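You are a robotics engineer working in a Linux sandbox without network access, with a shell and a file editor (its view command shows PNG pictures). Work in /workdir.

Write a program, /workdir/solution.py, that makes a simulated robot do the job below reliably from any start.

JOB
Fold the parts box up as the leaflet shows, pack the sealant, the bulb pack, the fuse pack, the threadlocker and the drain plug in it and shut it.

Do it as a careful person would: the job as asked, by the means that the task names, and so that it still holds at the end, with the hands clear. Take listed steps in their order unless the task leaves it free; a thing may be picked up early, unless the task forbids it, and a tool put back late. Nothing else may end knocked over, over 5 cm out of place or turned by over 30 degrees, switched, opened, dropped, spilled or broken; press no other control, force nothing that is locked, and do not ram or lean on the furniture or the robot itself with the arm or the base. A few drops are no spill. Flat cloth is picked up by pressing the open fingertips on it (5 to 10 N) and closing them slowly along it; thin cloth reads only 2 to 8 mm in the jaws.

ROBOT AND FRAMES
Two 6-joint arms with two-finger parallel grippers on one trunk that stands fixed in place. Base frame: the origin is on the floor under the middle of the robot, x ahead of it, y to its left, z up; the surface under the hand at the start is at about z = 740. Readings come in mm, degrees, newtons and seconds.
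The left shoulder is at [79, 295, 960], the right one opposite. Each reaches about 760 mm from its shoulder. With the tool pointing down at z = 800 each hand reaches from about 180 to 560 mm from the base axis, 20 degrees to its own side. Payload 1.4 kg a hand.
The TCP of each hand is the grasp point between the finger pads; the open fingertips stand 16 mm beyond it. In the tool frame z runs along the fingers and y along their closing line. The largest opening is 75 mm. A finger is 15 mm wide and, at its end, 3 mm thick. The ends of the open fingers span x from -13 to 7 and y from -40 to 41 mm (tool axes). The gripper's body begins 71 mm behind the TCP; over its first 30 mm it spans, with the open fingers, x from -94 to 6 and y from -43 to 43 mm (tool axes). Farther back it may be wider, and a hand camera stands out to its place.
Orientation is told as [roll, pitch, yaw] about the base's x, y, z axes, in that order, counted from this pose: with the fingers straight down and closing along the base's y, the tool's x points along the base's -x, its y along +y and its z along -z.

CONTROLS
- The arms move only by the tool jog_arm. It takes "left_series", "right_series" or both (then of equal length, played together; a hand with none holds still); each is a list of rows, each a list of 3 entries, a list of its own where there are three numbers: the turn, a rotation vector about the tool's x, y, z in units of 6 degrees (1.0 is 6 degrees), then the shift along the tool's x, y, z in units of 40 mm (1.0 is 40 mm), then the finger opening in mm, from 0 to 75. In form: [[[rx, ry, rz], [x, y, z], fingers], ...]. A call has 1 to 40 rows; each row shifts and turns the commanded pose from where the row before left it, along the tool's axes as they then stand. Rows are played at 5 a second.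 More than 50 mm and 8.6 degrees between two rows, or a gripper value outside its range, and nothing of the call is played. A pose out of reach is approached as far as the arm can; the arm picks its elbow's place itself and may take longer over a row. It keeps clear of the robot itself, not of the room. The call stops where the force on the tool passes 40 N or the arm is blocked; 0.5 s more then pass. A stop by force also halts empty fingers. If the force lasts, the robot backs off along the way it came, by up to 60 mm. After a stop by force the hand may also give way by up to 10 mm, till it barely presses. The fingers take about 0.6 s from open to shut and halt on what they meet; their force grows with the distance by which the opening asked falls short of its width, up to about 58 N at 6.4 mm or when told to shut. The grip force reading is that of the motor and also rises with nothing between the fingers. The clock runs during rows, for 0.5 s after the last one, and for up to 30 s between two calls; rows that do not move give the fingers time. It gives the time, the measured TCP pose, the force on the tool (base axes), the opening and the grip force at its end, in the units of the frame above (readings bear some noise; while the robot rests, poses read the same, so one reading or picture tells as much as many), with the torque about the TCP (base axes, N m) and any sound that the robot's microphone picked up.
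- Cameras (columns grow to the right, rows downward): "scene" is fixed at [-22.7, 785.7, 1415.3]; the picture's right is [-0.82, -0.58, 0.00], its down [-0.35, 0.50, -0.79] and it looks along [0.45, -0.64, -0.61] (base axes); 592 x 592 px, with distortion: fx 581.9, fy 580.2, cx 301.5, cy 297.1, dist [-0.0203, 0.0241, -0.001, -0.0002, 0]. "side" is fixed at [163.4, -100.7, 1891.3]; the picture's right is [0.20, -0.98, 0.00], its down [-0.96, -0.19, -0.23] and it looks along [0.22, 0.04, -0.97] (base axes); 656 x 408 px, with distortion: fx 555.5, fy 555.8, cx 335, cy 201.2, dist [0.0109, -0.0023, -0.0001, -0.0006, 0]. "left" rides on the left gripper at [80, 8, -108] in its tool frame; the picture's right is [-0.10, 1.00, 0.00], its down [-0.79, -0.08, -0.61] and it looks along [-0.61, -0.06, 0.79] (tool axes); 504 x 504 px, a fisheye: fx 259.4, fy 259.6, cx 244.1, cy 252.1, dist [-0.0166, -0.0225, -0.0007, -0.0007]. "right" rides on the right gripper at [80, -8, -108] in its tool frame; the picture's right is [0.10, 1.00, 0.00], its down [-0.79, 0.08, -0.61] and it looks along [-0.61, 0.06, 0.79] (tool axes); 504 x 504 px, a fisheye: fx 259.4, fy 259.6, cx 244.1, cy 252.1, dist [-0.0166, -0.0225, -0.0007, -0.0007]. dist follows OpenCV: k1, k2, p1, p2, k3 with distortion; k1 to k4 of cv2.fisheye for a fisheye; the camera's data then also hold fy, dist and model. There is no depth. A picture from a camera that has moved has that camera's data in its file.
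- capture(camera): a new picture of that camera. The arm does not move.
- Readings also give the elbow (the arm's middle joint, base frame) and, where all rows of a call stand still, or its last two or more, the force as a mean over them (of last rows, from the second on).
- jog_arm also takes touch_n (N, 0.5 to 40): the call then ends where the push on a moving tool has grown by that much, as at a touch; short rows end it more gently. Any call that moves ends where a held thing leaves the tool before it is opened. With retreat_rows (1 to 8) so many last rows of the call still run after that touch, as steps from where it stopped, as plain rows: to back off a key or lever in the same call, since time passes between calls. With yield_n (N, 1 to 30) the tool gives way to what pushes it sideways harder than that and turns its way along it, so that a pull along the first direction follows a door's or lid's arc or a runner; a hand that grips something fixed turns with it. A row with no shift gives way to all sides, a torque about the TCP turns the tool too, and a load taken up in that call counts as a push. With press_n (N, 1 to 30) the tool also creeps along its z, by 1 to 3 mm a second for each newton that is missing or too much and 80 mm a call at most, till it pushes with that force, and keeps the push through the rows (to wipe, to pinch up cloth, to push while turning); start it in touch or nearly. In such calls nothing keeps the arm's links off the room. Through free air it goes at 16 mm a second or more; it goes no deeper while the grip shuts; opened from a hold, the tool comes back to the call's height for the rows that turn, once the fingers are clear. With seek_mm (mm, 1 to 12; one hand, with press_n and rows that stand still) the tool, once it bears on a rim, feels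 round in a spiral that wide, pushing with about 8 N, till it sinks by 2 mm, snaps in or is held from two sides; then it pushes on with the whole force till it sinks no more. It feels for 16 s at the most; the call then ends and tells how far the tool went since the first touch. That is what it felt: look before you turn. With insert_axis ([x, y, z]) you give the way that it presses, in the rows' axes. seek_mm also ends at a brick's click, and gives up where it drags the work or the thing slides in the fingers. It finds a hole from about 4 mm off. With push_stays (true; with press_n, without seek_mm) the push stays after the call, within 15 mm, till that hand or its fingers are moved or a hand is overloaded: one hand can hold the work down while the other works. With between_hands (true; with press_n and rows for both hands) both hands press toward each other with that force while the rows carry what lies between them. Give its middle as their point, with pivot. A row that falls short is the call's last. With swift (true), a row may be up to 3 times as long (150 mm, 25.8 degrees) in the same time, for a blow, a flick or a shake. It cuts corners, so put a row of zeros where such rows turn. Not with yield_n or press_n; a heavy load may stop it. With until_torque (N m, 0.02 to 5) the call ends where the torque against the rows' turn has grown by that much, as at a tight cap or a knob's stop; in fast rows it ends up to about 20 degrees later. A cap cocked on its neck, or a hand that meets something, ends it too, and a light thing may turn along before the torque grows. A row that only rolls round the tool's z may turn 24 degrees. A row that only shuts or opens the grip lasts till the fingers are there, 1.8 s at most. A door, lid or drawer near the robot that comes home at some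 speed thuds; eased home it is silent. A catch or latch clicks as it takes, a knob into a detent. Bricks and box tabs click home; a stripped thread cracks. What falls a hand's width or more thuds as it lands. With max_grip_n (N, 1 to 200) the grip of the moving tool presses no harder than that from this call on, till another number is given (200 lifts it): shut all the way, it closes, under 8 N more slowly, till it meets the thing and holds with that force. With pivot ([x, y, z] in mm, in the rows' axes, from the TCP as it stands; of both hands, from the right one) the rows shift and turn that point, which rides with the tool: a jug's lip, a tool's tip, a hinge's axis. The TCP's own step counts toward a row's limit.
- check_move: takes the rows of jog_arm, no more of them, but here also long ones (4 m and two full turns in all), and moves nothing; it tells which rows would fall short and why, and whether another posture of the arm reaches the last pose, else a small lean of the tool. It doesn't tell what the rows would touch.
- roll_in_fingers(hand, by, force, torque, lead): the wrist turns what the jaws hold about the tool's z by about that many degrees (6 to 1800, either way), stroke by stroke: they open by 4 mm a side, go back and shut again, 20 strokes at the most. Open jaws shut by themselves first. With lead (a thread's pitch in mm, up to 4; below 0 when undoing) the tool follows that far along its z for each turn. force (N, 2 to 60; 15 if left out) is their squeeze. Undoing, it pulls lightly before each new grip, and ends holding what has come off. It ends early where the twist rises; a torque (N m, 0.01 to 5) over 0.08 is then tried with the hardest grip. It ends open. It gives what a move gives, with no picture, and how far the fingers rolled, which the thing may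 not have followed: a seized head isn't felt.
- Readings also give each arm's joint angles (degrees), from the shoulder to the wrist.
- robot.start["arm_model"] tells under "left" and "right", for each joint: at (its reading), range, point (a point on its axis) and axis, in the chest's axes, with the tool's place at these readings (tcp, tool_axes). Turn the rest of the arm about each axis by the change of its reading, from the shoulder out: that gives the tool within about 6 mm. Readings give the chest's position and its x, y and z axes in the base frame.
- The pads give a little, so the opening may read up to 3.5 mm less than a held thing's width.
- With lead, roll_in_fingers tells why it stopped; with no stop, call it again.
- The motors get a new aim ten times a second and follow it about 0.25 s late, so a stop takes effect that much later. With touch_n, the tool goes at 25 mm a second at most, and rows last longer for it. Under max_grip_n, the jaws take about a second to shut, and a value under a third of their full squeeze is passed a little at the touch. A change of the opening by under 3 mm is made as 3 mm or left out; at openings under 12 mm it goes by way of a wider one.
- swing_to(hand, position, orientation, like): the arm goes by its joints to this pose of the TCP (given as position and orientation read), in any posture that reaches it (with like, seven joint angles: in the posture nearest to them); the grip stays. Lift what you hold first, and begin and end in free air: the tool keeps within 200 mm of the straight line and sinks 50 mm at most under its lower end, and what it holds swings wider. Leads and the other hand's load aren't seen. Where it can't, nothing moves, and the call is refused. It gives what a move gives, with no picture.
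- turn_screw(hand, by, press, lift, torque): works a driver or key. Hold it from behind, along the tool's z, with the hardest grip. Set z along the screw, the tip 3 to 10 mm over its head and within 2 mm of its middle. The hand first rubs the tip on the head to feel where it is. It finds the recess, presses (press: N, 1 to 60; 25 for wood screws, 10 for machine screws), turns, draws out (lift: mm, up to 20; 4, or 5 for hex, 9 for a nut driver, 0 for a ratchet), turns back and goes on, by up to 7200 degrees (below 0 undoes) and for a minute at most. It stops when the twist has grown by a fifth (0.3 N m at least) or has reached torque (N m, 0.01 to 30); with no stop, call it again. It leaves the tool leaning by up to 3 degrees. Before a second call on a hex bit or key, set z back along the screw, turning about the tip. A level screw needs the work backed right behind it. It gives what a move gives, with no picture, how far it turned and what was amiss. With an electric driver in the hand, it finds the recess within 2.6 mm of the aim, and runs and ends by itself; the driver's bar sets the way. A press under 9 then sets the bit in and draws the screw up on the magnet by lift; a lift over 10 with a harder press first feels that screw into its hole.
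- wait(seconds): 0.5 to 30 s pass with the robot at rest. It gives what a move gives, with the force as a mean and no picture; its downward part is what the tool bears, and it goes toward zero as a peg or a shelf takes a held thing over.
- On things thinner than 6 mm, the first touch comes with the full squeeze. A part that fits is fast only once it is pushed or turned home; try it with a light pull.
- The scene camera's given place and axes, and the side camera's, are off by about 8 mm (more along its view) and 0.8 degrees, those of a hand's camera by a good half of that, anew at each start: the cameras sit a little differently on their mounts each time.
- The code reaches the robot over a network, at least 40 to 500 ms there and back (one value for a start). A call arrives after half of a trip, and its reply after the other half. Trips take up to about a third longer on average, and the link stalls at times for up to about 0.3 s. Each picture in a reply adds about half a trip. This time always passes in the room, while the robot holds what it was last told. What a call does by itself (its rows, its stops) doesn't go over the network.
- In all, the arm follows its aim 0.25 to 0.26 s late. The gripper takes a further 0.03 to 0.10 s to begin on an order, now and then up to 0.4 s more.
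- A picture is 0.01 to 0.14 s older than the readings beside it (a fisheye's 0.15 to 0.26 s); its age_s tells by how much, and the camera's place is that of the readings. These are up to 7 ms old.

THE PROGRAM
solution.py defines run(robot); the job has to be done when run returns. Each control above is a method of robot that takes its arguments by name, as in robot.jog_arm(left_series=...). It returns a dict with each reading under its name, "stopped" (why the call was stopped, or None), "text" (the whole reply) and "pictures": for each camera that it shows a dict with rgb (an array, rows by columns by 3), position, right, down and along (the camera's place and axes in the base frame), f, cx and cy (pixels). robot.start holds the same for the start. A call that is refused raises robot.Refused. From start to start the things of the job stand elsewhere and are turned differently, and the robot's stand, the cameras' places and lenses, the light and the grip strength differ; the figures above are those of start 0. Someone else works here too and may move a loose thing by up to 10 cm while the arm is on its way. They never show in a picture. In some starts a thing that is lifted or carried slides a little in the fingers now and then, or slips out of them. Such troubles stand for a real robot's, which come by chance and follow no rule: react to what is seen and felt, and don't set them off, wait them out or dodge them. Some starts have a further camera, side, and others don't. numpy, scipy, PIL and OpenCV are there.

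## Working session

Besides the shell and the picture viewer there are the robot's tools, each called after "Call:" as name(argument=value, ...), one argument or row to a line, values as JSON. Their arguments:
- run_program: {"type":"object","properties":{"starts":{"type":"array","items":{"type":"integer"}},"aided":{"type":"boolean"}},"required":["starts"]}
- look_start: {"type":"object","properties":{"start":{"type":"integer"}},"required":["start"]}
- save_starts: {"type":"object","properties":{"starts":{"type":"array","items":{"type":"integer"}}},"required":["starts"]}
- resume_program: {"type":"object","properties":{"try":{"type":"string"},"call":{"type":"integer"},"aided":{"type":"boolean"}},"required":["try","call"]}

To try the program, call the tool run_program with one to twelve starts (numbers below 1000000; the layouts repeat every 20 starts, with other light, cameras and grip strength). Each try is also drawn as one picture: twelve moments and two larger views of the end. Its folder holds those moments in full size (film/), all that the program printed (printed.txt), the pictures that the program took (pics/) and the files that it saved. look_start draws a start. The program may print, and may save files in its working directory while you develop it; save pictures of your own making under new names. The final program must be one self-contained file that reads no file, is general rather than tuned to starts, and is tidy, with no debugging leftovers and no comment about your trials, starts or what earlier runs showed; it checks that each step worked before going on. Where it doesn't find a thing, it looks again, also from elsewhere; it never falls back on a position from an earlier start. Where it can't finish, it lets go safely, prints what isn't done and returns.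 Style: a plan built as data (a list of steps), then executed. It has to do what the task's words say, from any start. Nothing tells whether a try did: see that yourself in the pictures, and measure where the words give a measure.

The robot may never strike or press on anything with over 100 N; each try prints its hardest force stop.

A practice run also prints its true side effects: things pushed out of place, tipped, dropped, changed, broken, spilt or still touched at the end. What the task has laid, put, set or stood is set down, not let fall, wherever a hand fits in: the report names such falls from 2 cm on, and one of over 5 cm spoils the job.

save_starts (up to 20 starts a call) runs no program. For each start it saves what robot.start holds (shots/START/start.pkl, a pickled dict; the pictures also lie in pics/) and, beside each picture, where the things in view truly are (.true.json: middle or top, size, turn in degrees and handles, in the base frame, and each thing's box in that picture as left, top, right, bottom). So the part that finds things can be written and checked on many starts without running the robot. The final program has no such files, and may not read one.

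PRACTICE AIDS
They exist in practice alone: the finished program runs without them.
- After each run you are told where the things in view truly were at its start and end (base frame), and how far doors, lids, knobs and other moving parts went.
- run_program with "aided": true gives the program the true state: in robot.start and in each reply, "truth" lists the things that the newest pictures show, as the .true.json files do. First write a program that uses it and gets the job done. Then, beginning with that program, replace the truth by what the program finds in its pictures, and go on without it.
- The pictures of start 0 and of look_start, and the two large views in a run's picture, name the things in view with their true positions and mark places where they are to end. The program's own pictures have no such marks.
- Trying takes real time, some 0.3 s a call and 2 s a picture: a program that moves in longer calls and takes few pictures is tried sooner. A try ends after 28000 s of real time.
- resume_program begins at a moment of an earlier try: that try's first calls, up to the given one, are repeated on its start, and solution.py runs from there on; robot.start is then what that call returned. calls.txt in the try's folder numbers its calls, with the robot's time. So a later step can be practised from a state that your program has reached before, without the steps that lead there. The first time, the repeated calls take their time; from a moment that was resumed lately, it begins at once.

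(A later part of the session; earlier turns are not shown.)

```bash
cd /workdir && sed -n 175,212p src/p1_geometry.py; cd dev; cat > ch1.py <<'EOF'
from lg import *
def rows_of(k,h):
    T=k['extra']['arms'][h]['sent'];out=[]
    for t,p,g in k[h+'_series'][::-1]:
        out.append((T,g));T=T@inverse(frame(turn(np.array(t)*6),np.array(p)*40))
    return [(T,out[-1][1])]+out[::-1]
def gaps(side,T,g=0):
    q=joints_for(side,T)[0];b=arm_balls(side,q,g);return q,b,np.array([gap_to_block(x[None],*CHEST_PLATE) for x in b])
if __name__=='__main__':
  for run in sys.argv[1:]:
    L=load2(run)
    for i,(n,k,r) in L.items():
        if n!='jog_arm': continue
        why=[(q,str(v)) for q,v in r.items() if 'reach' in q]
        if why:
            print(run,i,k['at'],why)
            for h in SIDE:
                if h+'_series' in k:
                    R=rows_of(k,h);row=int(re.search(r'row (\d+)',why[0][1])[1])
                    for j in range(max(0,row-2),min(len(R),row+2)):
                        q,b,G=gaps(SIDE[h],*R[j]);m=G.argmin();print('   ',h,j,r1(q),r1(R[j][0][:3,3]),'ball',m,r1(b[m]),round(G[m]))
EOF
python ch1.py 076_start17 076_start9 | cut -c1-250
```

```text
def beads(a, b, count, radius):
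    return np.c_[np.linspace(a, b, count), np.full(count, radius)]


FINGER_BALLS = np.array([[1, 1, 12, 4], [-3, 3, 2, 7], [-1, 6, -16, 8], [-22, 6, -16, 9], [-5, 13, -38, 13],
                         [-30, 13, -40, 13], [-55, 13, -48, 10], [-82, 13, -55, 11.0]])
BODY_BALLS = np.vstack([[[x, y, -70, 15] for x in (-7, -44, -81) for y in (-33, 0, 33)], [[-82, 0, -98, 17]],
                        beads((-44, 0, -105), (-44, 0, -165), 3, 30), beads((0, 0, -123), (60, 7, -123), 4, 8),
                        [[88, 8, -120, 20]]])
FINGER_BALL_COUNT = 2 * len(FINGER_BALLS)
HAND_BALL_COUNT = FINGER_BALL_COUNT + len(BODY_BALLS)


def arm_balls(side, q, opening):
    """Balls (x, y, z, radius) that cover the fingers, the hand and the arm, in that order."""
    T, (shoulder, elbow, wrist, cuff), link = arm_chain(side, q)
    finger = FINGER_BALLS + vec(0, opening / 2, 0, 0)
    hand = np.vstack([finger, finger * vec(1, -1, 1, 1), BODY_BALLS * vec(1, side, 1, 1)])
    hand[:, :3] = apply(T, hand[:, :3])
    crook = elbow - 60 * (rz(-side * q[0]) @ ry(q[1] + q[2]))[:, 0]
    housings = [[*(wrist + link @ vec(-40, 0, 35)), 30], [*(wrist + 35 * link[:, 2]), 28],
                [*(cuff - 50 * link[:, 0]), 32], [*(cuff - 72 * link[:, 0]), 32]]
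    return np.vstack([hand, housings, beads(crook, wrist, 7, 30), beads(shoulder, elbow, 6, 36)[2:]])


def gap_to_balls(balls, others):
    apart = np.linalg.norm(balls[:, None, :3] - others[None, :, :3], axis=2)
    return float((apart - balls[:, None, 3] - others[None, :, 3]).min())


def gap_to_block(balls, low, high, pose=None):
    centres = balls[:, :3] if pose is None else apply(inverse(pose), balls[:, :3])
    outside = np.maximum(0, np.maximum(low - centres, centres - high))
    return float((np.linalg.norm(outside, axis=1) - balls[:, 3]).min())


076_start17 138 break_crease:1378 [('right hand out of reach, approached as far as the arm can', "row 6 (row 6: the arm would meet the robot's body; short by 22.0 mm and 3.0 degrees)")]
    right 4 [21, 23, 139, 8, 97, 21] [301, -210, 744] ball 33 [191, -213, 844, 20] 21
    right 5 [21, 25, 140, 8, 96, 20] [284, -218, 735] ball 33 [180, -220, 841, 20] 10
    right 6 [20, 26, 142, 8, 96, 19] [267, -227, 726] ball 33 [168, -228, 838, 20] -2
076_start17 150 break_crease:1378 [('right hand out of reach, approached as far as the arm can', "row 6 (row 6: the arm would meet the robot's body; short by 17.0 mm and 3.0 degrees)")]
    right 4 [21, 23, 139, 8, 97, 21] [302, -211, 744] ball 33 [191, -213, 844, 20] 21
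    right 5 [20, 25, 140, 8, 96, 20] [285, -220, 735] ball 33 [180, -221, 841, 20] 10
    right 6 [20, 26, 142, 8, 96, 19] [267, -228, 726] ball 33 [168, -228, 838, 20] -2
076_start17 162 break_crease:1378 [('right hand out of reach, approached as far as the arm can', "row 6 (row 6: the arm would meet the robot's body; short by 20.0 mm and 3.0 degrees)")]
    right 4 [21, 23, 139, 8, 97, 21] [302, -211, 744] ball 33 [191, -214, 844, 20] 21
    right 5 [20, 25, 140, 8, 96, 20] [285, -220, 735] ball 33 [180, -221, 841, 20] 10
    right 6 [20, 26, 142, 8, 96, 19] [267, -228, 726] ball 33 [169, -228, 838, 20] -1
076_start17 174 break_crease:1378 [('right hand out of reach, approached as far as the arm can', "row 5 (row 5: the arm would meet the robot's body; short by 4.0 mm and 1.0 degrees)")]
    right 3 [22, 21, 137, 8, 97, 22] [317, -203, 755] ball 33 [202, -205, 849, 20] 32
    right 4 [21, 23, 139, 8, 97, 21] [301, -211, 744] ball 33 [191, -213, 844, 20] 21
    right 5 [21, 25, 140, 8, 96, 20] [284, -219, 735] ball 33 [179, -220, 841, 20] 9
    right 6 [20, 26, 142, 8, 96, 19] [267, -227, 726] ball 33 [168, -227, 838, 20] -2
076_start9 65 lower:1781 [('left hand out of reach, approached as far as the arm can', "row 2 (row 2: the arm would meet the robot's body; short by 7.0 mm and 1.0 degrees)")]
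    left 0 [-28, 23, 136, 48, 77, 34] [206, 309, 807] ball 4 [179, 347, 841, 13] 16
    left 1 [-29, 24, 137, 46, 77, 35] [203, 309, 801] ball 4 [176, 346, 835, 13] 13
    left 2 [-30, 24, 138, 44, 77, 35] [201, 308, 795] ball 4 [175, 344, 829, 13] 12
076_start9 70 go_over:1769 [('left hand out of reach, approached as far as the arm can', "row 21 (row 21: the arm would meet the robot's body; short by 2.0 mm and 3.0 degrees)")]
    left 19 [-12, 25, 128, 64, 75, -34] [186, 308, 836] ball 8 [173, 275, 845, 4] 19
    left 20 [-11, 25, 128, 64, 75, -38] [185, 307, 834] ball 8 [170, 275, 844, 4] 16
    left 21 [-10, 26, 128, 64, 75, -41] [184, 306, 832] ball 8 [167, 275, 843, 4] 13
    left 22 [-9, 26, 128, 64, 75, -45] [184, 305, 830] ball 8 [165, 276, 841, 4] 11
076_start9 74 go_over:1769 [('left hand out of reach, approached as far as the arm can', "row 1 (row 1: the arm would meet the robot's body; short by 7.0 mm and 5.0 degrees)")]
    left 0 [-11, 25, 128, 64, 76, -38] [187, 309, 835] ball 8 [171, 276, 844, 4] 17
    left 1 [-9, 26, 128, 64, 75, -42] [181, 305, 831] ball 8 [164, 274, 842, 4] 10
    left 2 [-8, 27, 128, 64, 75, -46] [181, 304, 829] ball 8 [162, 275, 841, 4] 8
076_start9 78 go_over:1769 [('left hand out of reach, approached as far as the arm can', "row 1 (row 1: the arm would meet the robot's body; short by 7.0 mm and 5.0 degrees)")]
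    left 0 [-11, 25, 127, 64, 76, -38] [187, 309, 835] ball 8 [171, 277, 844, 4] 17
    left 1 [-9, 26, 128, 64, 75, -42] [181, 306, 831] ball 8 [164, 275, 842, 4] 10
    left 2 [-8, 27, 128, 64, 75, -46] [181, 305, 829] ball 8 [162, 275, 841, 4] 8
```

```bash
cd /workdir/dev; cat > ch2.py <<'EOF'
from ch1 import *
ok=[];bad=[]
for d in sorted(glob.glob('/workdir/runs/*/log2.pkl')):
    run=d.split('/')[-2]
    try: L=load2(run)
    except Exception as e: continue
    for i,(n,k,r) in L.items():
        if n!='jog_arm' or r['stopped']: continue
        why={q[:q.index(' ')]:str(v) for q,v in r.items() if 'reach' in q}
        for h in SIDE:
            if h+'_series' in k:
                R=rows_of(k,h);row=int(re.search(r'row (\d+)',why[h])[1]) if h in why else len(R)
                if why and h not in why: continue
                for T,g in R[1:row]:
                    if T[0,3]<340: ok.append((run,i,h,T,g))
                if h in why and 'body' in why[h]: bad.append((run,i,h,R[row-1],R[row],why[h]))
pickle.dump((ok,bad),open('ch2.pk','wb'));print(len(ok),len(bad))
EOF
time python ch2.py; cat > ch3.py <<'EOF'
from ch1 import *
ok,bad=pickle.load(open('ch2.pk','rb'))
def G(h,T,g):
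    b=arm_balls(SIDE[h],joints_for(SIDE[h],T)[0],g);lo,hi=CHEST_PLATE
    return np.linalg.norm(np.maximum(0,np.maximum(lo-b[:,:3],b[:,:3]-hi)),axis=1)-b[:,3],b
A=np.array([G(*o[2:])[0] for o in ok]);m=A.min(axis=0)
print('least ok',r1(m))
for run,i,h,a,b,why in bad:
    short=float(re.search(r'short by ([\d.]+)',why)[1]);d=norm((a[0]-b[0])[:3,3]);s=np.clip(1-short/max(d,1e-3),0,1) if d>3 else 0.3
    T=list(between(a[0],b[0],100))[max(0,int(s*100)-1)];g,B=G(h,T,b[1]);o=np.argsort(g)[:4]
    print(run,i,h[0],r1(T[:3,3]),[(int(j),r1(g[j]),r1(B[j,:3])) for j in o])
EOF
python ch3.py
```

```text
18124 25
least ok [17, 16, 17, 23, 13, 14, 16, 14, 16, 21, 26, 27, 15, 17, 23, 20, 23, 56, 31, 23, 56, 42, 24, 57, 53, 53, 40, 39, 48, 59, 61, 61, 48, 9, 91, 76, 71, 82, 247, 224, 204, 182, 156, 127, 103, 117, 139, 166, 196]
061_start17 129 r [230, -91, 792] [(5, 16, [179, -62, 828]), (4, 16, [179, -87, 826]), (7, 16, [177, -10, 844]), (6, 18, [178, -37, 837])]
061_start17 140 r [227, -88, 802] [(4, 14, [177, -82, 836]), (5, 15, [178, -57, 838]), (7, 17, [178, -5, 853]), (6, 18, [178, -32, 846])]
061_start2 124 r [227, -85, 792] [(4, 15, [178, -81, 826]), (5, 15, [178, -56, 830]), (7, 17, [178, -5, 848]), (6, 18, [178, -31, 839])]
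061_start2 130 r [230, -76, 790] [(4, 16, [179, -72, 824]), (5, 16, [179, -48, 827]), (7, 18, [179, 3, 846]), (6, 19, [179, -23, 837])]
061_start2 137 r [224, -86, 742] [(7, 14, [175, -7, 800]), (6, 17, [175, -33, 791]), (5, 18, [175, -58, 781]), (4, 20, [175, -82, 778])]
061_start2 140 r [228, -78, 802] [(4, 15, [178, -74, 836]), (5, 15, [178, -50, 840]), (6, 18, [178, -25, 849]), (7, 18, [178, 1, 858])]
061_start2 144 r [228, -79, 789] [(4, 15, [178, -75, 823]), (5, 15, [178, -51, 827]), (7, 16, [177, 0, 845]), (6, 18, [178, -26, 837])]
064_start1 86 r [211, -380, 789] [(4, 20, [183, -346, 825]), (2, 25, [183, -358, 805]), (1, 29, [183, -362, 787]), (5, 31, [194, -324, 820])]
064_start2 193 r [226, -82, 753] [(5, 16, [179, -53, 794]), (4, 17, [178, -78, 791]), (7, 19, [180, -2, 812]), (6, 19, [179, -28, 803])]
064_start2 203 r [225, -82, 751] [(5, 16, [178, -54, 793]), (4, 17, [178, -78, 789]), (7, 18, [179, -2, 810]), (6, 19, [179, -29, 802])]
064_start2 213 r [228, -83, 754] [(5, 18, [181, -54, 795]), (4, 18, [180, -78, 792]), (7, 21, [182, -2, 813]), (6, 21, [181, -29, 804])]
064_start2 223 r [228, -82, 754] [(5, 18, [181, -53, 795]), (4, 18, [180, -78, 792]), (7, 21, [182, -2, 813]), (6, 21, [181, -29, 804])]
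074_start1 86 r [211, -380, 790] [(4, 20, [183, -346, 826]), (2, 25, [183, -358, 806]), (1, 28, [183, -362, 788]), (5, 32, [195, -324, 821])]
075_start7 93 l [217, 260, 752] [(12, 14, [176, 262, 793]), (13, 15, [178, 238, 801]), (14, 21, [181, 215, 814]), (15, 22, [183, 191, 827])]
075_start7 103 l [219, 263, 753] [(12, 16, [178, 263, 793]), (13, 17, [180, 239, 801]), (14, 23, [183, 216, 814]), (16, 25, [190, 269, 824])]
075_start7 113 l [217, 260, 752] [(12, 15, [177, 261, 793]), (13, 16, [179, 237, 801]), (14, 22, [182, 215, 815]), (16, 24, [189, 267, 824])]
075_start7 123 l [219, 263, 753] [(12, 16, [178, 263, 793]), (13, 17, [180, 239, 801]), (14, 23, [183, 216, 814]), (16, 25, [190, 269, 824])]
076_start17 138 r [284, -218, 735] [(33, 10, [180, -220, 841]), (32, 49, [207, -219, 848]), (31, 69, [227, -216, 850]), (30, 88, [246, -214, 853])]
076_start17 150 r [281, -221, 733] [(33, 8, [178, -222, 840]), (32, 47, [205, -221, 847]), (31, 67, [225, -218, 849]), (30, 87, [245, -216, 852])]
076_start17 162 r [284, -220, 734] [(33, 9, [179, -221, 841]), (32, 49, [207, -220, 847]), (31, 68, [226, -217, 850]), (30, 88, [246, -215, 853])]
076_start17 174 r [287, -218, 737] [(33, 12, [182, -219, 841]), (32, 51, [209, -218, 849]), (31, 71, [229, -215, 852]), (30, 90, [248, -213, 855])]
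076_start9 65 l [203, 309, 801] [(4, 15, [178, 345, 835]), (1, 19, [176, 323, 800]), (2, 19, [177, 330, 817]), (0, 21, [174, 315, 793])]
076_start9 70 l [185, 307, 834] [(8, 15, [169, 275, 843]), (9, 21, [177, 275, 851]), (10, 31, [185, 280, 867]), (0, 32, [186, 332, 806])]
076_start9 74 l [187, 309, 835] [(8, 17, [171, 276, 844]), (9, 22, [179, 276, 852]), (10, 32, [186, 281, 868]), (0, 34, [188, 333, 807])]
076_start9 78 l [187, 309, 835] [(8, 17, [171, 277, 844]), (9, 22, [179, 277, 852]), (10, 32, [186, 282, 868]), (0, 34, [188, 334, 807])]
real	0m7.290s
user	0m6.603s
sys	0m0.397s
```

```bash
cd /workdir/dev; cat dry2.py; grep -n "room_at_chest" ../src/*.py *.py | cut -c1-150
```

```text
from dj import *
from gr1 import layout
STANDS={17:(516,-9,-2),9:(558,9,13),1:(573,-84,0),3:(585,-123,5),14:(588,126,-1),0:(600,120,14),16:(600,33,-16),5:(636,150,10),4:(657,0,0),18:(699,0,0),2:(708,0,0),10:(717,0,0)}
EDGE={18:288,2:240,5:240,10:240}
NOM={'wall top':20,'far side':(20,93),'near side':(20,93),'far wing':(20,98),'near wing':(20,98),'flap':(18,67)}
def dry(st,stop=None):
    I=layout(st);r=Fake(st);tap=Tap(r);tap.clock=0;tap.n=0;job=Job(tap);b=job.bench
    def survey():
        t=I['parts box'];P=frame(rz(t['yaw']),[*t['centre'][:2],740])
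        if abs(t['yaw'])>90: P=P@np.diag([-1.,1,1,1])
        for a in b.arms.values(): b.go_to(a,*LOOKOUT)
        b.box=Box(P);x,y,w=STANDS.get(st,(720,0,0));b.fixtures=stand_blocks(frame(rz(w),(x,y,740)));b.table_edge=EDGE.get(st,189)
        b.things.update({n:frame(rz(I[n]['yaw']),[*I[n]['centre'][:2],740])@frame(None,KINDS[n].grip*X) for n in KINDS if n in I});checked(b)
    b.survey=survey;b.measure=lambda *a:None;Packer.look_for=lambda *a:None;Packer.holds=lambda *a:True;Packer.check_packed=lambda *a:None
    oc=Packer.carry;od=Packer.draw_nearer
    def carry(s,name,c,goal): print('  carry',name[:4],c.arm.name[0],c.pitch,c.roll,r1(s.things[name][:2,3]),'->',r1(goal[:2,3]));return oc(s,name,c,goal)
    def draw(s,name): a=r1(s.things[name][:2,3]);od(s,name);print('  draw',name[:4],a,r1(s.things[name][:2,3]))
    Packer.carry=carry;Packer.draw_nearer=draw;t=time.time()
    for i,step in enumerate(PLAN[:stop]):
        try:
            if isinstance(step,Chore):
                if step.how and step.how[0] not in b.things: continue
                getattr(job,step.action)(*step.how)
                if i==1: print('==',st,'station',r1(b.box.pose[:2,3]))
                continue
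            if step.action is Folder.lift_lid or 1: job.fold(step)
        except Trouble as e: print('  TROUBLE',i,step.title,e,[(f.name,f.lineno) for f in traceback.extract_tb(e.__traceback__)][2:5]);job.recover()
        if isinstance(step,Chore): continue
        A=b.box.angles;n=step.how.get('name')
        if step.action is Folder.break_crease: A[n]=20
        elif step.action is Folder.fold_over:
            A[n]={'flap':67}.get(n,95)
            if 'side' in n: A[n[:-4]+'front ear']=A[n[:-4]+'back ear']=-40
        elif step.action is Folder.fold_ear: A[f"{step.how['side']} {step.how['end']} ear"]=87
        else: A.update({'raise_front':{'front wall':49,'inner wall':24},'break_wall_top':{'front wall':54,'inner wall':31},'roll_front':LOCKED,'lift_lid':{'back wall':15},'raise_back':{'back wall':41,'lid':10},'shut_lid':{'back wall':88,'lid':92,'flap':90}}.get(step.action.__name__,{}))
    job.finish();Packer.carry=oc;Packer.draw_nearer=od;print('  robot',round(r.t),'cpu',round(time.time()-t))
if __name__=='__main__':
    for st in sys.argv[1:]: dry(int(st))
../src/p4_motion.py:55:    def room_at_chest(self, q):
../src/p5_bench.py:61:        return vec(gap_to_balls(balls, self.hands.other(arm).balls()) - 28, arm.room_at_chest(q) - 6,
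../src/p5_bench.py:131:        return min(2 * margin - 8, arm.room_at_chest(q) - 2, self.gap_to_fixtures(balls) - 8, lowest - 10)
lib.py:61:                    for key,v,lim in (('arm',gap_to_balls(b,ob),18),('plate',arm.room_at_chest(q),12),('table',(body[:,2]-body[:,3]).min()-7
```

```bash
cd /workdir/dev; python - <<'EOF'
from ed import *
cut('p4','    def room_at_chest(self, q):','    def reach(','''    def room_at_chest(self, q, opening):
        """How far the arm stays from where the robot, going by its own readings, would stop it."""
        balls = arm_balls(self.side, q - self.offsets, opening)
        gripper, rest = np.split(balls, [FINGER_BALL_COUNT + 9])
        return min(gap_to_block(gripper, *CHEST_PLATE) - 20, gap_to_block(rest, *CHEST_PLATE) - 13)

    def off_chest(self, target, opening):
        """The nearest command ahead of this one that the robot does not stop for its chest's sake."""
        for ahead in range(0, 40, 2):
            if self.room_at_chest(joints_for(self.side, shifted(target, ahead * X))[0] + self.offsets, opening) > 0:
                break
        return shifted(target, ahead * X)

''')
sub('p4','''                target = forward(self.side, command)
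                fingers = float(opening + (new_opening - opening) * k / count)
''','''                fingers = float(opening + (new_opening - opening) * k / count)
                target = self.off_chest(forward(self.side, command), max(fingers, self.width))
''')
sub('p5','arm.room_at_chest(q) - 6','arm.room_at_chest(q, opening) - 10')
sub('p5','arm.room_at_chest(q) - 2','arm.room_at_chest(q, opening) - 4')
sub('/workdir/dev/lib.py',"arm.room_at_chest(q),12)","arm.room_at_chest(q,g),4)")
sub('/workdir/dev/lib.py',"        mv(paths,*a,**k)\n","""        oc=Arm.off_chest;D=[0]
        def off(s,t,o): r=oc(s,t,o);D.append(r[0,3]-t[0,3]);return r
        Arm.off_chest=off
        try: mv(paths,*a,**k)
        finally: Arm.off_chest=oc
        if max(D)>1: fr=[f for f in traceback.extract_stack() if f.name not in('move','travel','<module>','f','track','approach')][-1];print('  CHEST',fr.name,fr.lineno,round(max(D)))
""")
EOF
(python dry2.py 17 > /tmp/d17.txt 2>&1 &) ; python dry2.py 9 > /tmp/d9.txt 2>&1; sleep 5; cat /tmp/d17.txt /tmp/d9.txt | cut -c1-200
```

```text
  carry bulb r 18 0 [434, -324] -> [440, -385]
  carry thre l -30 8 [210, 302] -> [320, 430]
  tight left go_over 1785 {'plate': (-1, '')}
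  CHEST go_over 1785 6
  CHEST lower 1797 6
== 9 station [346, -38]
  CHEST break_crease 1394 10
  CHEST break_crease 1395 2
  CHEST break_crease 1397 4
  tight left break_crease 1394 {'stand': (4, '')}
  tight right break_wall_top 1516 {'box': (5, '')}
  tight right break_wall_top 1517 {'box': (5, '')}
  tight right roll_front 1541 {'box': (1, '')}
  tight right roll_front 1541 {'box': (-1, '')}
  tight right roll_front 1541 {'box': (-4, '')}
  tight right roll_front 1541 {'box': (-1, '')}
  tight right roll_front 1541 {'box': (3, '')}
  tight right roll_front 1541 {'box': (2, '')}
  tight right roll_front 1542 {'box': (-2, '')}
  tight right hook_tabs 1554 {'box': (3, '')}
  tight right hook_tabs 1555 {'box': (-3, '')}
  tight right hook_tabs 1557 {'box': (6, '')}
  tight right hook_tabs 1558 {'box': (-5, '')}
  tight right hook_tabs 1559 {'box': (2, '')}
  tight left fold_over 1431 {'stand': (6, '')}
  carry seal r 18 0 [316, -409] -> [361, 16]
  carry bulb r 18 0 [440, -385] -> [380, -59]
  carry fuse r 18 0 [449, -467] -> [325, -58]
  carry thre l 18 0 [320, 430] -> [429, -33]
  carry drai l 18 0 [527, 417] -> [328, -19]
  tight left shut_lid 1629 {'box': (-11, '')}
  robot 1045 cpu 38
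```

```bash
sleep 20; grep -v "'box'" /tmp/d17.txt | cut -c1-200; cd /workdir/dev; python -c "
import mk
s=mk.source().split('\n')
for i in (1394,1395,1397): print(i,s[i-1])"
```

```text
  carry seal r 18 0 [353, -336] -> [350, -385]
  carry drai l 18 0 [369, 314] -> [365, 415]
  carry thre l 18 0 [520, 308] -> [515, 430]
  carry bulb r 18 0 [533, -303] -> [530, -385]
== 17 station [336, -38]
  CHEST break_crease 1394 18
  CHEST break_crease 1395 12
  CHEST break_crease 1397 12
  tight right break_crease 1394 {'stand': (0, '')}
  tight right fold_over 1431 {'stand': (6, '')}
  tight right break_crease 1394 {'plate': (4, '')}
  carry seal r 18 0 [350, -385] -> [351, 16]
  carry bulb r 18 0 [530, -385] -> [370, -59]
  carry fuse r 12 0 [357, -486] -> [315, -58]
  carry thre l 18 0 [515, 430] -> [419, -33]
  carry drai l 18 0 [365, 415] -> [318, -19]
  robot 1099 cpu 44
1394         self.bench.move(arm, rolled(4, wide), rolled(0, wide, force=press), step=4)
1395         self.bench.move(arm, rolled(0, tight, force=press, command=0), still=4, max_grip_n=17)
1397         self.bench.move(arm, *(rolled(by, tight, force=press, command=0) for by in rolls), step=12)
```

```bash
cd /workdir/dev; python - <<'EOF'
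from ed import *
sub('p8','crack("front", "inner wall", along=-20,','crack("front", "inner wall", along=0,')
EOF
cat > dry5.py <<'EOF'
"""dry5.py [steps]: joint margin / chest deficiency per step and station x"""
from dj import *
def advance(b,step):
    if isinstance(step,Chore): return
    A=b.box.angles;n=step.how.get('name')
    if step.action is Folder.break_crease: A[n]=20
    elif step.action is Folder.fold_over:
        A[n]={'flap':63}.get(n,95)
        if 'side' in n: A[n[:-4]+'front ear']=A[n[:-4]+'back ear']=-40
    elif step.action is Folder.fold_ear: A[f"{step.how['side']} {step.how['end']} ear"]=87
    else: A.update({'raise_front':{'front wall':49,'inner wall':24},'break_wall_top':{'front wall':54,'inner wall':31},'roll_front':LOCKED,'lift_lid':{'back wall':15},'raise_back':{'back wall':41,'lid':10},'shut_lid':{'back wall':88,'lid':92,'flap':90}}.get(step.action.__name__,{}))
def one(i,x,y=-38,yaw=0):
    r=Fake(0);tap=Tap(r);job=Job(tap);b=job.bench;b.box=Box(frame(rz(yaw),(x,y,740)));b.fixtures=stand_blocks(frame(None,(720,0,740)))
    job.folder=F=Folder(b);b.measure=lambda *a:None
    for s in PLAN[:i]: advance(b,s)
    step=PLAN[i];W=[99,0,0]
    def travel(arm,way,**k): arm.aim=way.pose;arm.opening=way.opening or arm.opening;arm.sent=way.pose;arm.joints(way.pose)
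    b.travel=travel
    def joints(s,pose):
        q,m=s.reach(pose)
        if m<W[0]: W[0]=m;W[2]=int(np.minimum(q-JOINT_RANGE[:,0],JOINT_RANGE[:,1]-q).argmin())
        return q
    Arm.joints=joints
    def move(paths,step=8,rotation=5,**k):
        for arm,ways in paths.items():
            arm.commands(list(ways),20,8);arm.sent=arm.aim;arm.read=joints_for(arm.side,arm.aim)[0];arm.width=arm.opening
    b.hands.move=move
    def off(s,t,o): W[1]=max(W[1],-s.room_at_chest(joints_for(s.side,t)[0],o));return t
    Arm.off_chest=off
    arm=F.arms[step.hand];idle=b.hands.other(arm)
    if step.hold: step.hold.take(F,idle,*step.hold.how)
    step.action(F,arm,**step.how)
    return W
if __name__=='__main__':
    XS=range(330,411,10);print(' '*28,*[f'{x:9}' for x in XS])
    for i in [int(a) for a in sys.argv[1:]] or range(len(PLAN)):
        if isinstance(PLAN[i],Fold):
            print(f'{i:2} {PLAN[i].title[-25:]:25}',*[f"{f'{w[0]:.0f}j{w[2]}'+(f'c{w[1]:.0f}' if w[1]>0 else ''):>9}" for w in (one(i,x) for x in XS)])
EOF
time python dry5.py
```

```text
                                   330       340       350       360       370       380       390       400       410
 2 lift the inner wall          26j3c5      26j3      26j3      25j3      25j3      24j3      24j3      23j3      22j3
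 3 lift the far side              42j2      41j3      39j3      37j3      33j3      28j3      22j3      15j3       6j3
 4 lift the far wing              34j2      36j2      38j3      36j3      34j3      32j3      30j3      27j3      24j3
 5 lift the flap                  36j3      35j3      34j3      33j3      32j3      31j3      30j3      29j3      27j3
 6 fold up the far side           48j2      50j2      50j5      49j3      47j3      45j3      42j3      37j3      32j3
 7 lift the near wing          22j2c23   24j2c14    25j3c5      23j3      21j3      20j3      18j3      16j3      14j3
 8 lift the near side          24j3c31   22j3c21   20j3c11    19j3c1      17j3      15j3      13j3      11j3       9j3
 9 fold up the near side       17j2c29   19j2c19    21j2c9      23j2      25j2      27j2      29j2      32j2      34j2
10 turn in the far back ear       11j5      12j5      13j5      14j5      14j5      10j3       3j3     -17j3     -24j3
11 turn in the near back ear    9j5c13    11j5c3      12j5      10j5      12j5      10j5      11j5      12j5      10j5
12 turn in the far front ear       9j5       9j5       9j5       8j5      11j5      10j5      10j5       9j5       9j5
13 urn in the near front ear    0j5c24    25j5c3      26j5      12j5      13j5      11j5      12j5      10j5      11j5
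14 raise the front wall         16j2c7      18j2      20j2      23j2      25j2      28j2      30j2      32j3      32j3
15 he crease of the wall top      23j2      25j2      27j2      29j2      32j2      33j3      34j3      33j5      33j5
16 roll the inner wall in         32j3      31j3      30j3      29j3      28j3      27j3      26j3      24j3      23j3
17 press the tabs home            30j3      29j3      28j3      27j3      25j3      24j3      22j3      21j3      19j3
18 fold up the near wing       11j2c25   13j2c15    16j2c5      18j2      20j2      23j2      25j2      27j2      30j2
19 fold up the far wing           30j5      30j5      30j5      30j5      30j5      30j5      30j5      30j5      30j5
20 fold up the flap               38j2      40j2      42j2      45j2      48j2      50j2      51j3      48j3      45j3
26 lift the lid                 14j2c7      16j2      19j2      21j2      23j2      25j2      28j2      30j2      32j2
27 fold up the back wall          35j4      35j4      35j4      35j4      35j4      35j4      35j4      35j4      35j4
28 tuck the lid in                27j3      26j3      26j3      25j3      24j3      22j3      21j3      17j3      12j3
29 press the lid home          31j3c12    31j3c3      30j3      30j3      29j3      28j3      25j3      22j3      18j3
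real	0m11.190s
user	0m10.939s
sys	0m0.431s
```

```bash
cd /workdir/dev; cat cracks.py; python cracks.py NS,NWi 074 075 076 | cut -c1-200
```

```text
from lg import *
import os
R={}
for d in sorted(sum((glob.glob('/workdir/runs/'+p+'*') for p in sys.argv[2:]),[])):
    if not os.path.exists(d+'/log2.pkl'): continue
    L=load2(d.split('/')[-1])
    for i,(n,k,r) in L.items():
        if n=='jog_arm' and k['at'].startswith('break_crease') and k.get('max_grip_n',200)<100:
            h='left' if 'left_series' in k else 'right';j=i
            while j in L and L[j][0]!='capture': j+=1
            if j not in L or 'spans' not in L[j][1]: continue
            name=list(L[j][1]['spans'])[0];P=PANELS[name];B=inverse(k['extra']['box'].pose);o=[]
            for c in range(i-1,j-1):
                a=arms_of(L[c][1],L[c][2])[h];f=apply(B@a.pose,[fingertip(1,a.width),fingertip(-1,a.width)]);u=(f-P.hinge)@P.outward;s=np.argsort(u);F=B[:3,:3]@a.force
                o.append(f"{u[s[0]]:5.1f} {u[s[1]]-P.length:5.1f} dz{f[s[1],2]-f[s[0],2]:4.1f} w{a.width:.0f} g{L[c][2][h+'_finger_force']:2.0f} F{F@P.outward:3.0f}")
            T=Box(k['extra']['box'].pose);g=truth_into(T,L[j][2].get('truth',[]))
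            R.setdefault(name,[]).append(f"{d[14:].replace('_start','.'):7s}"+' |'.join(o[1:])+f" -> {g.get(name,-1):.0f}")
for n in R:
    if short(n) in sys.argv[1].split(','): print(n);print('\n'.join(R[n]))
near wing
074.1   -4.1   0.0 dz-1.9 w50 g15 F  7 | -1.5 -15.7 dz25.8 w41 g16 F  6 -> 18
074.2   -5.7  -1.6 dz-2.9 w50 g15 F 10 | -2.1 -15.9 dz25.9 w41 g16 F 12 -> 18
074.3   -4.6   0.5 dz-2.1 w51 g14 F  8 | -0.7 -14.2 dz27.0 w42 g 8 F 10 -> 18
074.4   -2.5   1.9 dz-1.5 w50 g16 F 10 | -0.1 -14.5 dz26.8 w41 g 8 F 11 -> 19
074.5   -7.1  -2.0 dz-2.6 w51 g15 F  7 | -4.2 -18.0 dz25.9 w41 g 7 F  7 -> 19
074.6   -6.4  -0.4 dz-2.8 w52 g16 F 13 | -1.9 -16.5 dz26.1 w41 g15 F  5 -> 19
075.10  -7.7   0.7 dz-3.2 w54 g17 F 11 | -1.8 -16.0 dz26.1 w41 g16 F  7 -> 18
075.15  -8.1  -1.2 dz-2.3 w53 g14 F 10 | -5.0 -18.0 dz27.0 w42 g 8 F  5 -> 19
075.18  -5.5  -1.5 dz-2.5 w50 g11 F  8 | -1.3 -15.6 dz26.1 w41 g16 F 12 -> 16
075.3   -4.5   0.5 dz-2.3 w51 g13 F  6 | -0.4 -14.8 dz26.0 w41 g15 F 11 -> 18
075.5   -6.9  -1.4 dz-2.7 w52 g14 F 10 | -4.5 -16.8 dz27.2 w43 g 8 F  7 -> 19
076.10  -6.5   0.3 dz-3.1 w53 g16 F 13 | -0.9 -15.2 dz25.8 w41 g16 F 13 -> 17
076.18  -5.8  -1.9 dz-2.7 w50 g10 F 10 | -2.6 -16.6 dz26.2 w41 g13 F  4 -> 18
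076.5   -7.9  -1.5 dz-3.2 w52 g15 F  8 | -5.4 -16.8 dz27.9 w44 g 8 F  8 -> 19
near side
074.1   -7.7  -1.3 dz-2.2 w60 g15 F  8 | -6.4 -21.4 dz30.5 w49 g 5 F 11 -> 16
074.2   -8.6  -3.0 dz-4.1 w59 g14 F  8 | -6.1 -20.9 dz30.6 w49 g 6 F 11 -> 16
074.3   -4.3  -0.1 dz-2.0 w58 g14 F  7 | -1.7 -17.3 dz31.6 w49 g 7 F 12 -> 17
074.4   -4.7   0.8 dz-2.0 w59 g14 F  7 | -2.1 -17.6 dz31.1 w49 g16 F 11 -> 18
074.5   -9.3  -2.3 dz-4.3 w61 g16 F 10 | -7.5 -49.2 dz 8.4 w14 g 0 F  5 -> 18
074.6   -8.2  -2.5 dz-4.3 w59 g14 F 10 | -7.4 -21.4 dz31.5 w50 g 7 F  9 -> 17
075.10  -8.1  -2.7 dz-4.3 w59 g16 F  8 | -4.5 -19.9 dz30.3 w49 g16 F 11 -> 15
075.15  -3.8   0.7 dz-2.0 w58 g 9 F  8 | -2.2 -17.6 dz31.0 w49 g14 F  7 -> 16
075.18  -9.0  -2.4 dz-4.4 w60 g17 F 10 |-11.3 -48.8 dz11.2 w20 g 0 F  6 -> 5
075.3   -4.3   1.3 dz-2.0 w59 g 6 F  6 | -1.0 -16.9 dz31.3 w49 g 7 F 10 -> 17
075.5  -10.5  -2.3 dz-4.2 w62 g16 F 11 |-12.9 -65.9 dz 0.2 w0 g 0 F  2 -> 2
075.5   -9.1  -2.0 dz-4.2 w61 g15 F 11 | -6.8 -20.9 dz32.0 w51 g 9 F  5 -> 21
076.10  -8.8  -3.3 dz-3.7 w59 g16 F 10 |-11.1 -63.5 dz 0.7 w1 g 0 F  2 -> 0
076.10  -8.8  -2.1 dz-4.1 w60 g16 F  9 |-11.5 -58.8 dz 4.1 w7 g 0 F  6 -> 6
076.10  -9.5  -2.8 dz-4.0 w60 g16 F 10 | -5.0 -20.6 dz30.4 w49 g13 F  6 -> 22
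076.18  -9.1  -2.6 dz-4.3 w60 g17 F  8 |-11.2 -42.1 dz16.1 w28 g 0 F  8 -> 6
076.18  -8.7  -2.2 dz-4.1 w60 g14 F 10 | -3.3 -18.6 dz30.6 w49 g15 F 12 -> 21
076.5   -9.2  -2.5 dz-4.0 w60 g15 F  9 | -6.7 -28.0 dz25.4 w41 g 0 F 10 -> 18
```

```bash
cd /workdir/dev; cat step.py; for k in 0 1 2; do python step.py 076_start10 8 $k | cut -c1-180; done
```

```text
"""step.py RUN index [occurrence] : the calls of one plan step"""
import sys,re,glob,subprocess
d=sorted(glob.glob('/workdir/runs/'+sys.argv[1]))[-1];H=[(int(m[1]),int(m[2])) for l in open(d+'/notes.txt') if (m:=re.match(r'\[(\d+)\] @(\d+)',l))]+[(0,9999)]
k=[j for j,h in enumerate(H) if h[0]==int(sys.argv[2])][int(sys.argv[3]) if sys.argv[3:] else 0]
subprocess.run(['python','lg.py',sys.argv[1],str(H[k][1]+1),str(H[k+1][1])]+sys.argv[4:])
148 go_to:1105 l 21 [-57.1 364.  199.2] [-56.7 350.  199.2] miss [-3, 1, -1] F [0, -1, -3] w 14.0 0.0   
149 approach:1214 r 20 [-163.5  -61.1   39.6] [-94.7 -60.9  36. ] miss [-2, -1, -1] F [0, 0, 1] w 68.9 0.1   
150 cap r true [377, -28] -1 est [376.1 -25.7 739.7] {'IW': 23, 'flap': 18, 'FS': 95}
151 break_crease:1377 r 2 [-163.6  -60.4   14.2] [-94.8 -60.1  10.8] miss [-2, 0, 0] F [0, -1, 2] w 68.9 0.1   
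152 break_crease:1378 r 6 [-162.1  -62.9   -3.6] [-93.9 -62.8   0.5] miss [-1, -3, -1] F [-6, 2, 26] w 68.4 0.0   
153 break_crease:1379 r 5 [-151.6  -63.8   -2.9] [-92.7 -63.5   0.8] miss [0, -4, -1] F [-10, 0, 27] w 59.0 16.1   
154 break_crease:1381 r 22 [-91.4 -63.7   1.7] [-90.4 -63.7   1. ] miss [25, -4, -19] F [-2, -1, 19] w 1.3 0.0   
155 break_crease:1382 r 17 [-155.5  -61.7   83.5] [-94.3 -61.8  50.1] miss [-2, -2, -2] F [3, 2, 0] w 69.7 0.1   
156 cap r true [378, -28] -2 est [375.9 -26.8 739.8] {'IW': 23, 'flap': 18, 'FS': 95}
157 look_down_on_box:1194 r 8 [ -6.7 -19.1 159.6] [  6.9 -23.6 159.5] miss [0, -1, 0] F [0, 0, -2] w 14.3 0.0   
158 cap r true [378, -28] -2 est [380.8 -26.9 739.9] {'FS': 95, 'FFE': -38, 'IW': 23, 'flap': 18, 'FBE': -41}
159 approach:1214 r 11 [-162.5  -61.4   39.1] [-93.3 -61.4  36.1] miss [-1, -1, -1] F [1, 0, 1] w 69.2 0.1   
160 cap r true [378, -28] -2 est [377.2 -25.7 739.4] {'IW': 23, 'flap': 18, 'FS': 95}
161 break_crease:1377 r 2 [-163.9  -61.4   13.7] [-94.8 -61.4  10.5] miss [-2, -1, 0] F [0, -1, 1] w 69.2 0.1   
162 break_crease:1378 r 6 [-161.8  -62.6   -4. ] [-93.4 -62.4   0.5] miss [0, -3, -1] F [-7, 3, 27] w 68.6 0.0   
163 break_crease:1379 r 5 [-152.8  -63.    -3.7] [-92.7 -62.7   0.4] miss [-1, -3, -2] F [-9, 0, 25] w 60.3 16.0   
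164 break_crease:1381 r 22 [-96.1 -64.1   4.8] [-90.  -63.8   0.8] miss [23, -4, -17] F [-6, -3, 22] w 7.3 0.1   
165 break_crease:1382 r 17 [-154.8  -62.2   82.9] [-94.4 -62.3  49.8] miss [-2, -2, -2] F [4, 3, -1] w 68.9 0.1   
166 cap r true [377, -28] -2 est [375.6 -27.2 740. ] {'NS': 6, 'IW': 23, 'flap': 18, 'FS': 95}
167 look_down_on_box:1194 r 8 [ -4.2 -17.8 161.8] [  8.6 -22.1 161.9] miss [2, 0, 2] F [5, 3, -1] w 13.5 0.1   
168 cap r true [377, -28] -2 est [380.6 -27.1 740. ] {'FS': 95, 'FFE': -38, 'NS': 6, 'IW': 23, 'flap': 18, 'FBE': -41}
169 approach:1214 r 11 [-162.6  -61.1   38.9] [-93.2 -60.7  35.7] miss [-1, -1, -1] F [1, 0, 2] w 69.4 0.0   
170 cap r true [377, -28] -2 est [376.8 -25.8 739.5] {'NS': 6, 'IW': 23, 'flap': 18, 'FS': 95}
171 break_crease:1377 r 2 [-163.   -61.6   13.7] [-93.7 -61.5  10.6] miss [-1, -2, 0] F [1, -1, 3] w 69.4 0.1   
172 break_crease:1378 r 6 [-161.5  -62.7   -3.8] [-92.8 -62.5   0.5] miss [0, -3, -1] F [-6, 3, 28] w 68.9 0.0   
173 break_crease:1379 r 5 [-152.1  -63.2   -3.6] [-92.  -62.9   0.4] miss [0, -3, -2] F [-10, 0, 24] w 60.3 15.7   
174 break_crease:1381 r 22 [-134.3  -64.4   31.2] [-96.5 -63.6   0.8] miss [0, -4, -4] F [-6, -1, 23] w 48.6 12.7   
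175 break_crease:1382 r 17 [-154.8  -62.4   82.6] [-94.  -62.5  49.2] miss [-1, -2, -2] F [2, 2, -1] w 69.4 0.0   
176 cap r true [379, -27] -1 est [377.5 -26.6 740.2] {'NS': 22, 'IW': 23, 'flap': 18, 'FS': 95}
```

```bash
cd /workdir/dev; sed -i "s/' |'.join(o\[1:\])/' |'.join(o[int(os.environ.get('K',1)):])/" cracks.py; K=0 python cracks.py NS 074 075 076 | cut -c1-200; K=0 python cracks.py FS 075 076 | cut -c1-200; grep -n "CARD =" ../src/p2*; sed -n 1,60p ../src/p2_box.py
```

```text
near side
074.1   -9.2   7.1 dz-2.3 w70 g 0 F  1 | -7.7  -1.3 dz-2.2 w60 g15 F  8 | -6.4 -21.4 dz30.5 w49 g 5 F 11 -> 16
074.2   -7.6   7.7 dz-4.4 w69 g 0 F  6 | -8.6  -3.0 dz-4.1 w59 g14 F  8 | -6.1 -20.9 dz30.6 w49 g 6 F 11 -> 16
074.3   -5.5  10.3 dz-2.0 w69 g 0 F -2 | -4.3  -0.1 dz-2.0 w58 g14 F  7 | -1.7 -17.3 dz31.6 w49 g 7 F 12 -> 17
074.4   -7.3   8.4 dz-2.4 w69 g 0 F -1 | -4.7   0.8 dz-2.0 w59 g14 F  7 | -2.1 -17.6 dz31.1 w49 g16 F 11 -> 18
074.5   -9.0   6.7 dz-4.1 w69 g 0 F  5 | -9.3  -2.3 dz-4.3 w61 g16 F 10 | -7.5 -49.2 dz 8.4 w14 g 0 F  5 -> 18
074.6   -7.6   8.0 dz-4.8 w69 g 0 F  7 | -8.2  -2.5 dz-4.3 w59 g14 F 10 | -7.4 -21.4 dz31.5 w50 g 7 F  9 -> 17
075.10  -7.2   7.6 dz-4.6 w68 g 0 F  6 | -8.1  -2.7 dz-4.3 w59 g16 F  8 | -4.5 -19.9 dz30.3 w49 g16 F 11 -> 15
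075.15  -5.7  10.0 dz-2.3 w69 g 0 F -1 | -3.8   0.7 dz-2.0 w58 g 9 F  8 | -2.2 -17.6 dz31.0 w49 g14 F  7 -> 16
075.18  -8.2   6.8 dz-4.6 w69 g 0 F  5 | -9.0  -2.4 dz-4.4 w60 g17 F 10 |-11.3 -48.8 dz11.2 w20 g 0 F  6 -> 5
075.3   -5.6  10.0 dz-2.0 w69 g 0 F -0 | -4.3   1.3 dz-2.0 w59 g 6 F  6 | -1.0 -16.9 dz31.3 w49 g 7 F 10 -> 17
075.5  -10.0   5.7 dz-4.8 w69 g 0 F  6 |-10.5  -2.3 dz-4.2 w62 g16 F 11 |-12.9 -65.9 dz 0.2 w0 g 0 F  2 -> 2
075.5   -8.5   7.1 dz-4.1 w69 g 0 F  6 | -9.1  -2.0 dz-4.2 w61 g15 F 11 | -6.8 -20.9 dz32.0 w51 g 9 F  5 -> 21
076.10  -7.6   7.2 dz-4.1 w68 g 0 F  6 | -8.8  -3.3 dz-3.7 w59 g16 F 10 |-11.1 -63.5 dz 0.7 w1 g 0 F  2 -> 0
076.10  -8.1   6.9 dz-4.5 w69 g 0 F  7 | -8.8  -2.1 dz-4.1 w60 g16 F  9 |-11.5 -58.8 dz 4.1 w7 g 0 F  6 -> 6
076.10  -8.7   6.6 dz-4.4 w69 g 0 F  6 | -9.5  -2.8 dz-4.0 w60 g16 F 10 | -5.0 -20.6 dz30.4 w49 g13 F  6 -> 22
076.18  -8.4   6.7 dz-4.2 w69 g 0 F  6 | -9.1  -2.6 dz-4.3 w60 g17 F  8 |-11.2 -42.1 dz16.1 w28 g 0 F  8 -> 6
076.18  -8.1   7.4 dz-4.4 w69 g 0 F  5 | -8.7  -2.2 dz-4.1 w60 g14 F 10 | -3.3 -18.6 dz30.6 w49 g15 F 12 -> 21
076.5   -8.6   7.1 dz-4.3 w69 g 0 F  6 | -9.2  -2.5 dz-4.0 w60 g15 F  9 | -6.7 -28.0 dz25.4 w41 g 0 F 10 -> 18
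far side
075.10 -13.1   2.3 dz-4.6 w69 g 0 F -5 |-10.0  -5.8 dz-3.1 w58 g15 F  5 |-11.9 -28.0 dz31.6 w49 g14 F  8 -> 17
075.15 -11.7   4.3 dz-4.3 w70 g 0 F -5 |-10.7  -5.3 dz-3.2 w59 g14 F  3 |-14.5 -30.5 dz31.6 w49 g15 F  7 -> 17
075.18 -11.9   3.2 dz-4.1 w69 g 0 F -7 |-10.6  -5.6 dz-3.3 w58 g12 F  4 | -8.0 -24.8 dz31.7 w48 g14 F  8 -> 17
075.3  -13.2   2.6 dz-4.7 w69 g 0 F -6 |-10.5  -5.7 dz-3.2 w58 g14 F  5 |-10.5 -26.9 dz31.8 w49 g14 F  8 -> 18
075.5  -12.7   2.9 dz-5.3 w69 g 0 F -4 | -8.9  -2.9 dz-3.3 w60 g10 F  6 | -9.7 -37.6 dz21.3 w33 g 0 F  5 -> 14
076.10 -11.3   3.7 dz-4.6 w69 g 0 F -3 | -8.4  -5.2 dz-3.0 w57 g16 F  6 |-11.0 -27.5 dz31.6 w49 g16 F  9 -> 18
076.18 -14.6   0.4 dz-4.9 w69 g 0 F -4 |-11.3  -5.9 dz-3.1 w59 g11 F  6 | -9.5 -26.0 dz31.9 w49 g15 F 10 -> 17
076.5  -13.1   2.3 dz-5.0 w69 g 0 F -7 | -9.8  -6.3 dz-3.1 w57 g15 F  1 |-10.9 -27.0 dz31.7 w49 g14 F  8 -> 17
5:CARD = 2.8
# ---------------------------------------------------------------- the parts box
# Its frame lies on the table under the middle of the floor panel, with y toward the lid and x away
# from the robot. The frame is a mirrored one where the lid lies to the robot's right.

CARD = 2.8
Panel = namedtuple("Panel", "parent hinge outward length outline")


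def both_halves(half):
    return half + [(-x, y) for x, y in reversed(half)]


def make_panels():
    panels = {}

    def add(name, parent, hinge, outward, length, outline):
        panels[name] = Panel(parent, vec(*hinge, CARD / 2), outward, length, np.array(outline, float))

    add("floor", None, (0, 0), Y, 0, both_halves([(101.5, -81.5), (101.5, 81.6)]))
    add("front wall", "floor", (0, -81.5), -Y, 52.9, both_halves([(102.7, -81.5), (102.7, -134.4)]))
    add("wall top", "front wall", (0, -134.4), -Y, 6.9, both_halves([(99.4, -134.4), (99.4, -141.3)]))
    add("inner wall", "wall top", (0, -141.3), -Y, 50.9, both_halves(
        [(99.4, -141.3), (95.5, -192.2), (71.5, -192.2), (71.5, -195.2), (38.5, -195.2), (38.5, -192.2)]))
    add("back wall", "floor", (0, 81.6), Y, 53.0, both_halves([(101.8, 81.6), (101.8, 134.6)]))
    add("lid", "back wall", (0, 134.6), Y, 153.9, both_halves([(97.9, 134.6), (97.9, 288.0)]))
    add("flap", "lid", (0, 288.5), Y, 44.8, both_halves([(93.3, 288.5), (81.1, 333.3)]))
    for name, s in (("far", 1), ("near", -1)):
        add(f"{name} side", "floor", (101.5 * s, 0), X * s, 53.4,
            [(101.5 * s, -78.5), (154.9 * s, -78.5), (154.9 * s, 78.5), (101.5 * s, 78.5)])
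        for end, e in (("front", -1), ("back", 1)):
            ear = [(104.8, 78.2), (153.1, 78.2), (153.1, 119), (143, 138.2), (104.8, 138.2)]
            add(f"{name} {end} ear", f"{name} side", (129 * s, 78.2 * e), Y * e, 60.0,
                [(x * s, y * e) for x, y in ear])
        wing = [(97, 141.2), (105.4, 142.9), (115.9, 149.5), (125.5, 160), (134.8, 175), (142.9, 190.9),
                (142.9, 265), (98.8, 282.1), (97, 282.1)]
        add(f"{name} wing", "lid", (97 * s, 228), X * s, 45.9, [(x * s, y) for x, y in wing])
    return panels


PANELS = make_panels()
HINGED = [name for name in PANELS if name not in ("floor", "wall top")]
FLAT = dict.fromkeys(HINGED, 0.0)
# The creases that are held fast once the inner wall's tabs are in their slots.
LOCKED = dict.fromkeys(["front wall", "far side", "near side", "far front ear", "near front ear"], 90.0) | {"inner wall": 180.0}


def fold_axis(name):
    return np.cross(PANELS[name].outward, Z)


def panel_frames(angles):
    """For each panel, the move from its place in the flat blank to its place at these fold angles.

    The inner wall's angle counts from the front wall; the narrow wall top between them takes a share of it.
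    """
    top = np.interp(angles["inner wall"], (20, 155, 180), (0, 95, 88))
    angles = angles | {"wall top": top, "inner wall": angles["inner wall"] - top}
    frames = {"floor": np.eye(4)}
    for name, panel in list(PANELS.items())[1:]:
        frames[name] = frames[panel.parent] @ about(panel.hinge, fold_axis(name), angles[name])
```

```bash
cd /workdir; cat > dev/ck1.py <<'EOF'
from dj import *
def probe(job,name='near side',role='front',along=-60,yaw=90,pitch=0,press=27,inward=0.27,grip=17,behind=9,first=-3.5,stages=((3,),(6,),(9,),(12,),(12,),(12,),(15,18),(21,24),(27,30),(33,36),(39,42))):
    self=job.folder;arm=self.arms[role];b=job.bench;tap=b.hands.robot
    b.go_to(b.hands.other(arm),*PARKED)
    panel = PANELS[name]
    out, axis = panel.outward, fold_axis(name)
    span = panel.length + behind
    inner = -np.sign(rz(yaw)[:, 1] @ out)
    point = panel.hinge + abs(axis) * along - behind * out + Z * (CARD / 2 - 1)
    def rolled(by, opening, height=0, force=0, command=None):
        at = fingertip(inner, opening) + vec(6 * (pitch > 0), 0, 0)
        pose = about(point, axis, by + first) @ hand_pose(point, yaw, pitch, at=at)
        return self.way(shifted(pose, Z * height), opening if command is None else command, -force * (Z + inward * out), at)
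    def tell(tag):
        r=tap.log[-1][2];B=inverse(b.box.pose);f=apply(B@arm.pose,[fingertip(inner,arm.width),fingertip(-inner,arm.width)]);u=(f-panel.hinge)@out
        F=B[:3,:3]@arm.force;g=r[arm.name+'_finger_force']
        c=tap.capture(camera=arm.name);T=Box(b.box.pose);got=truth_into(T,c['truth'])
        print(f"{tag}: in {u[0]:.1f} z{f[0,2]:.1f} out {u[1]-panel.length:.1f} z{f[1,2]:.1f} w{arm.width} g{g:.0f} F{F@out:.0f},{F[2]:.0f} -> {got.get(name,-99):.1f} #{tap.n}")
    wide, tight = min(75, span + 7), span - 3
    b.approach(arm, lambda: rolled(6, wide, 35))
    b.move(arm, rolled(6, wide, 9), step=20)
    b.move(arm, rolled(4, wide), rolled(0, wide, force=press), step=4);tell('down')
    b.move(arm, rolled(0, tight, force=press, command=0), still=4, max_grip_n=grip);tell('shut')
    for st in stages:
        b.move(arm, *(rolled(by, tight, force=press, command=0) for by in st), step=12);tell(st[-1])
        if arm.width<35: break
    angle=st[-1]
    b.move(arm, rolled(angle, tight, force=press, command=wide), rolled(angle, wide), rolled(max(0,angle - 10), wide, 50), step=15, still=2, max_grip_n=200);tell('end')
EOF
cat > solution.py <<'EOF'
import sys; sys.path.insert(0,'/workdir/dev')
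from ck1 import *
def run(robot): dev_run(robot,resume=('076_start10',147),plan=lambda job:probe(job),finish=False)
EOF
python -c "import solution"
```

```text
(no output)
```

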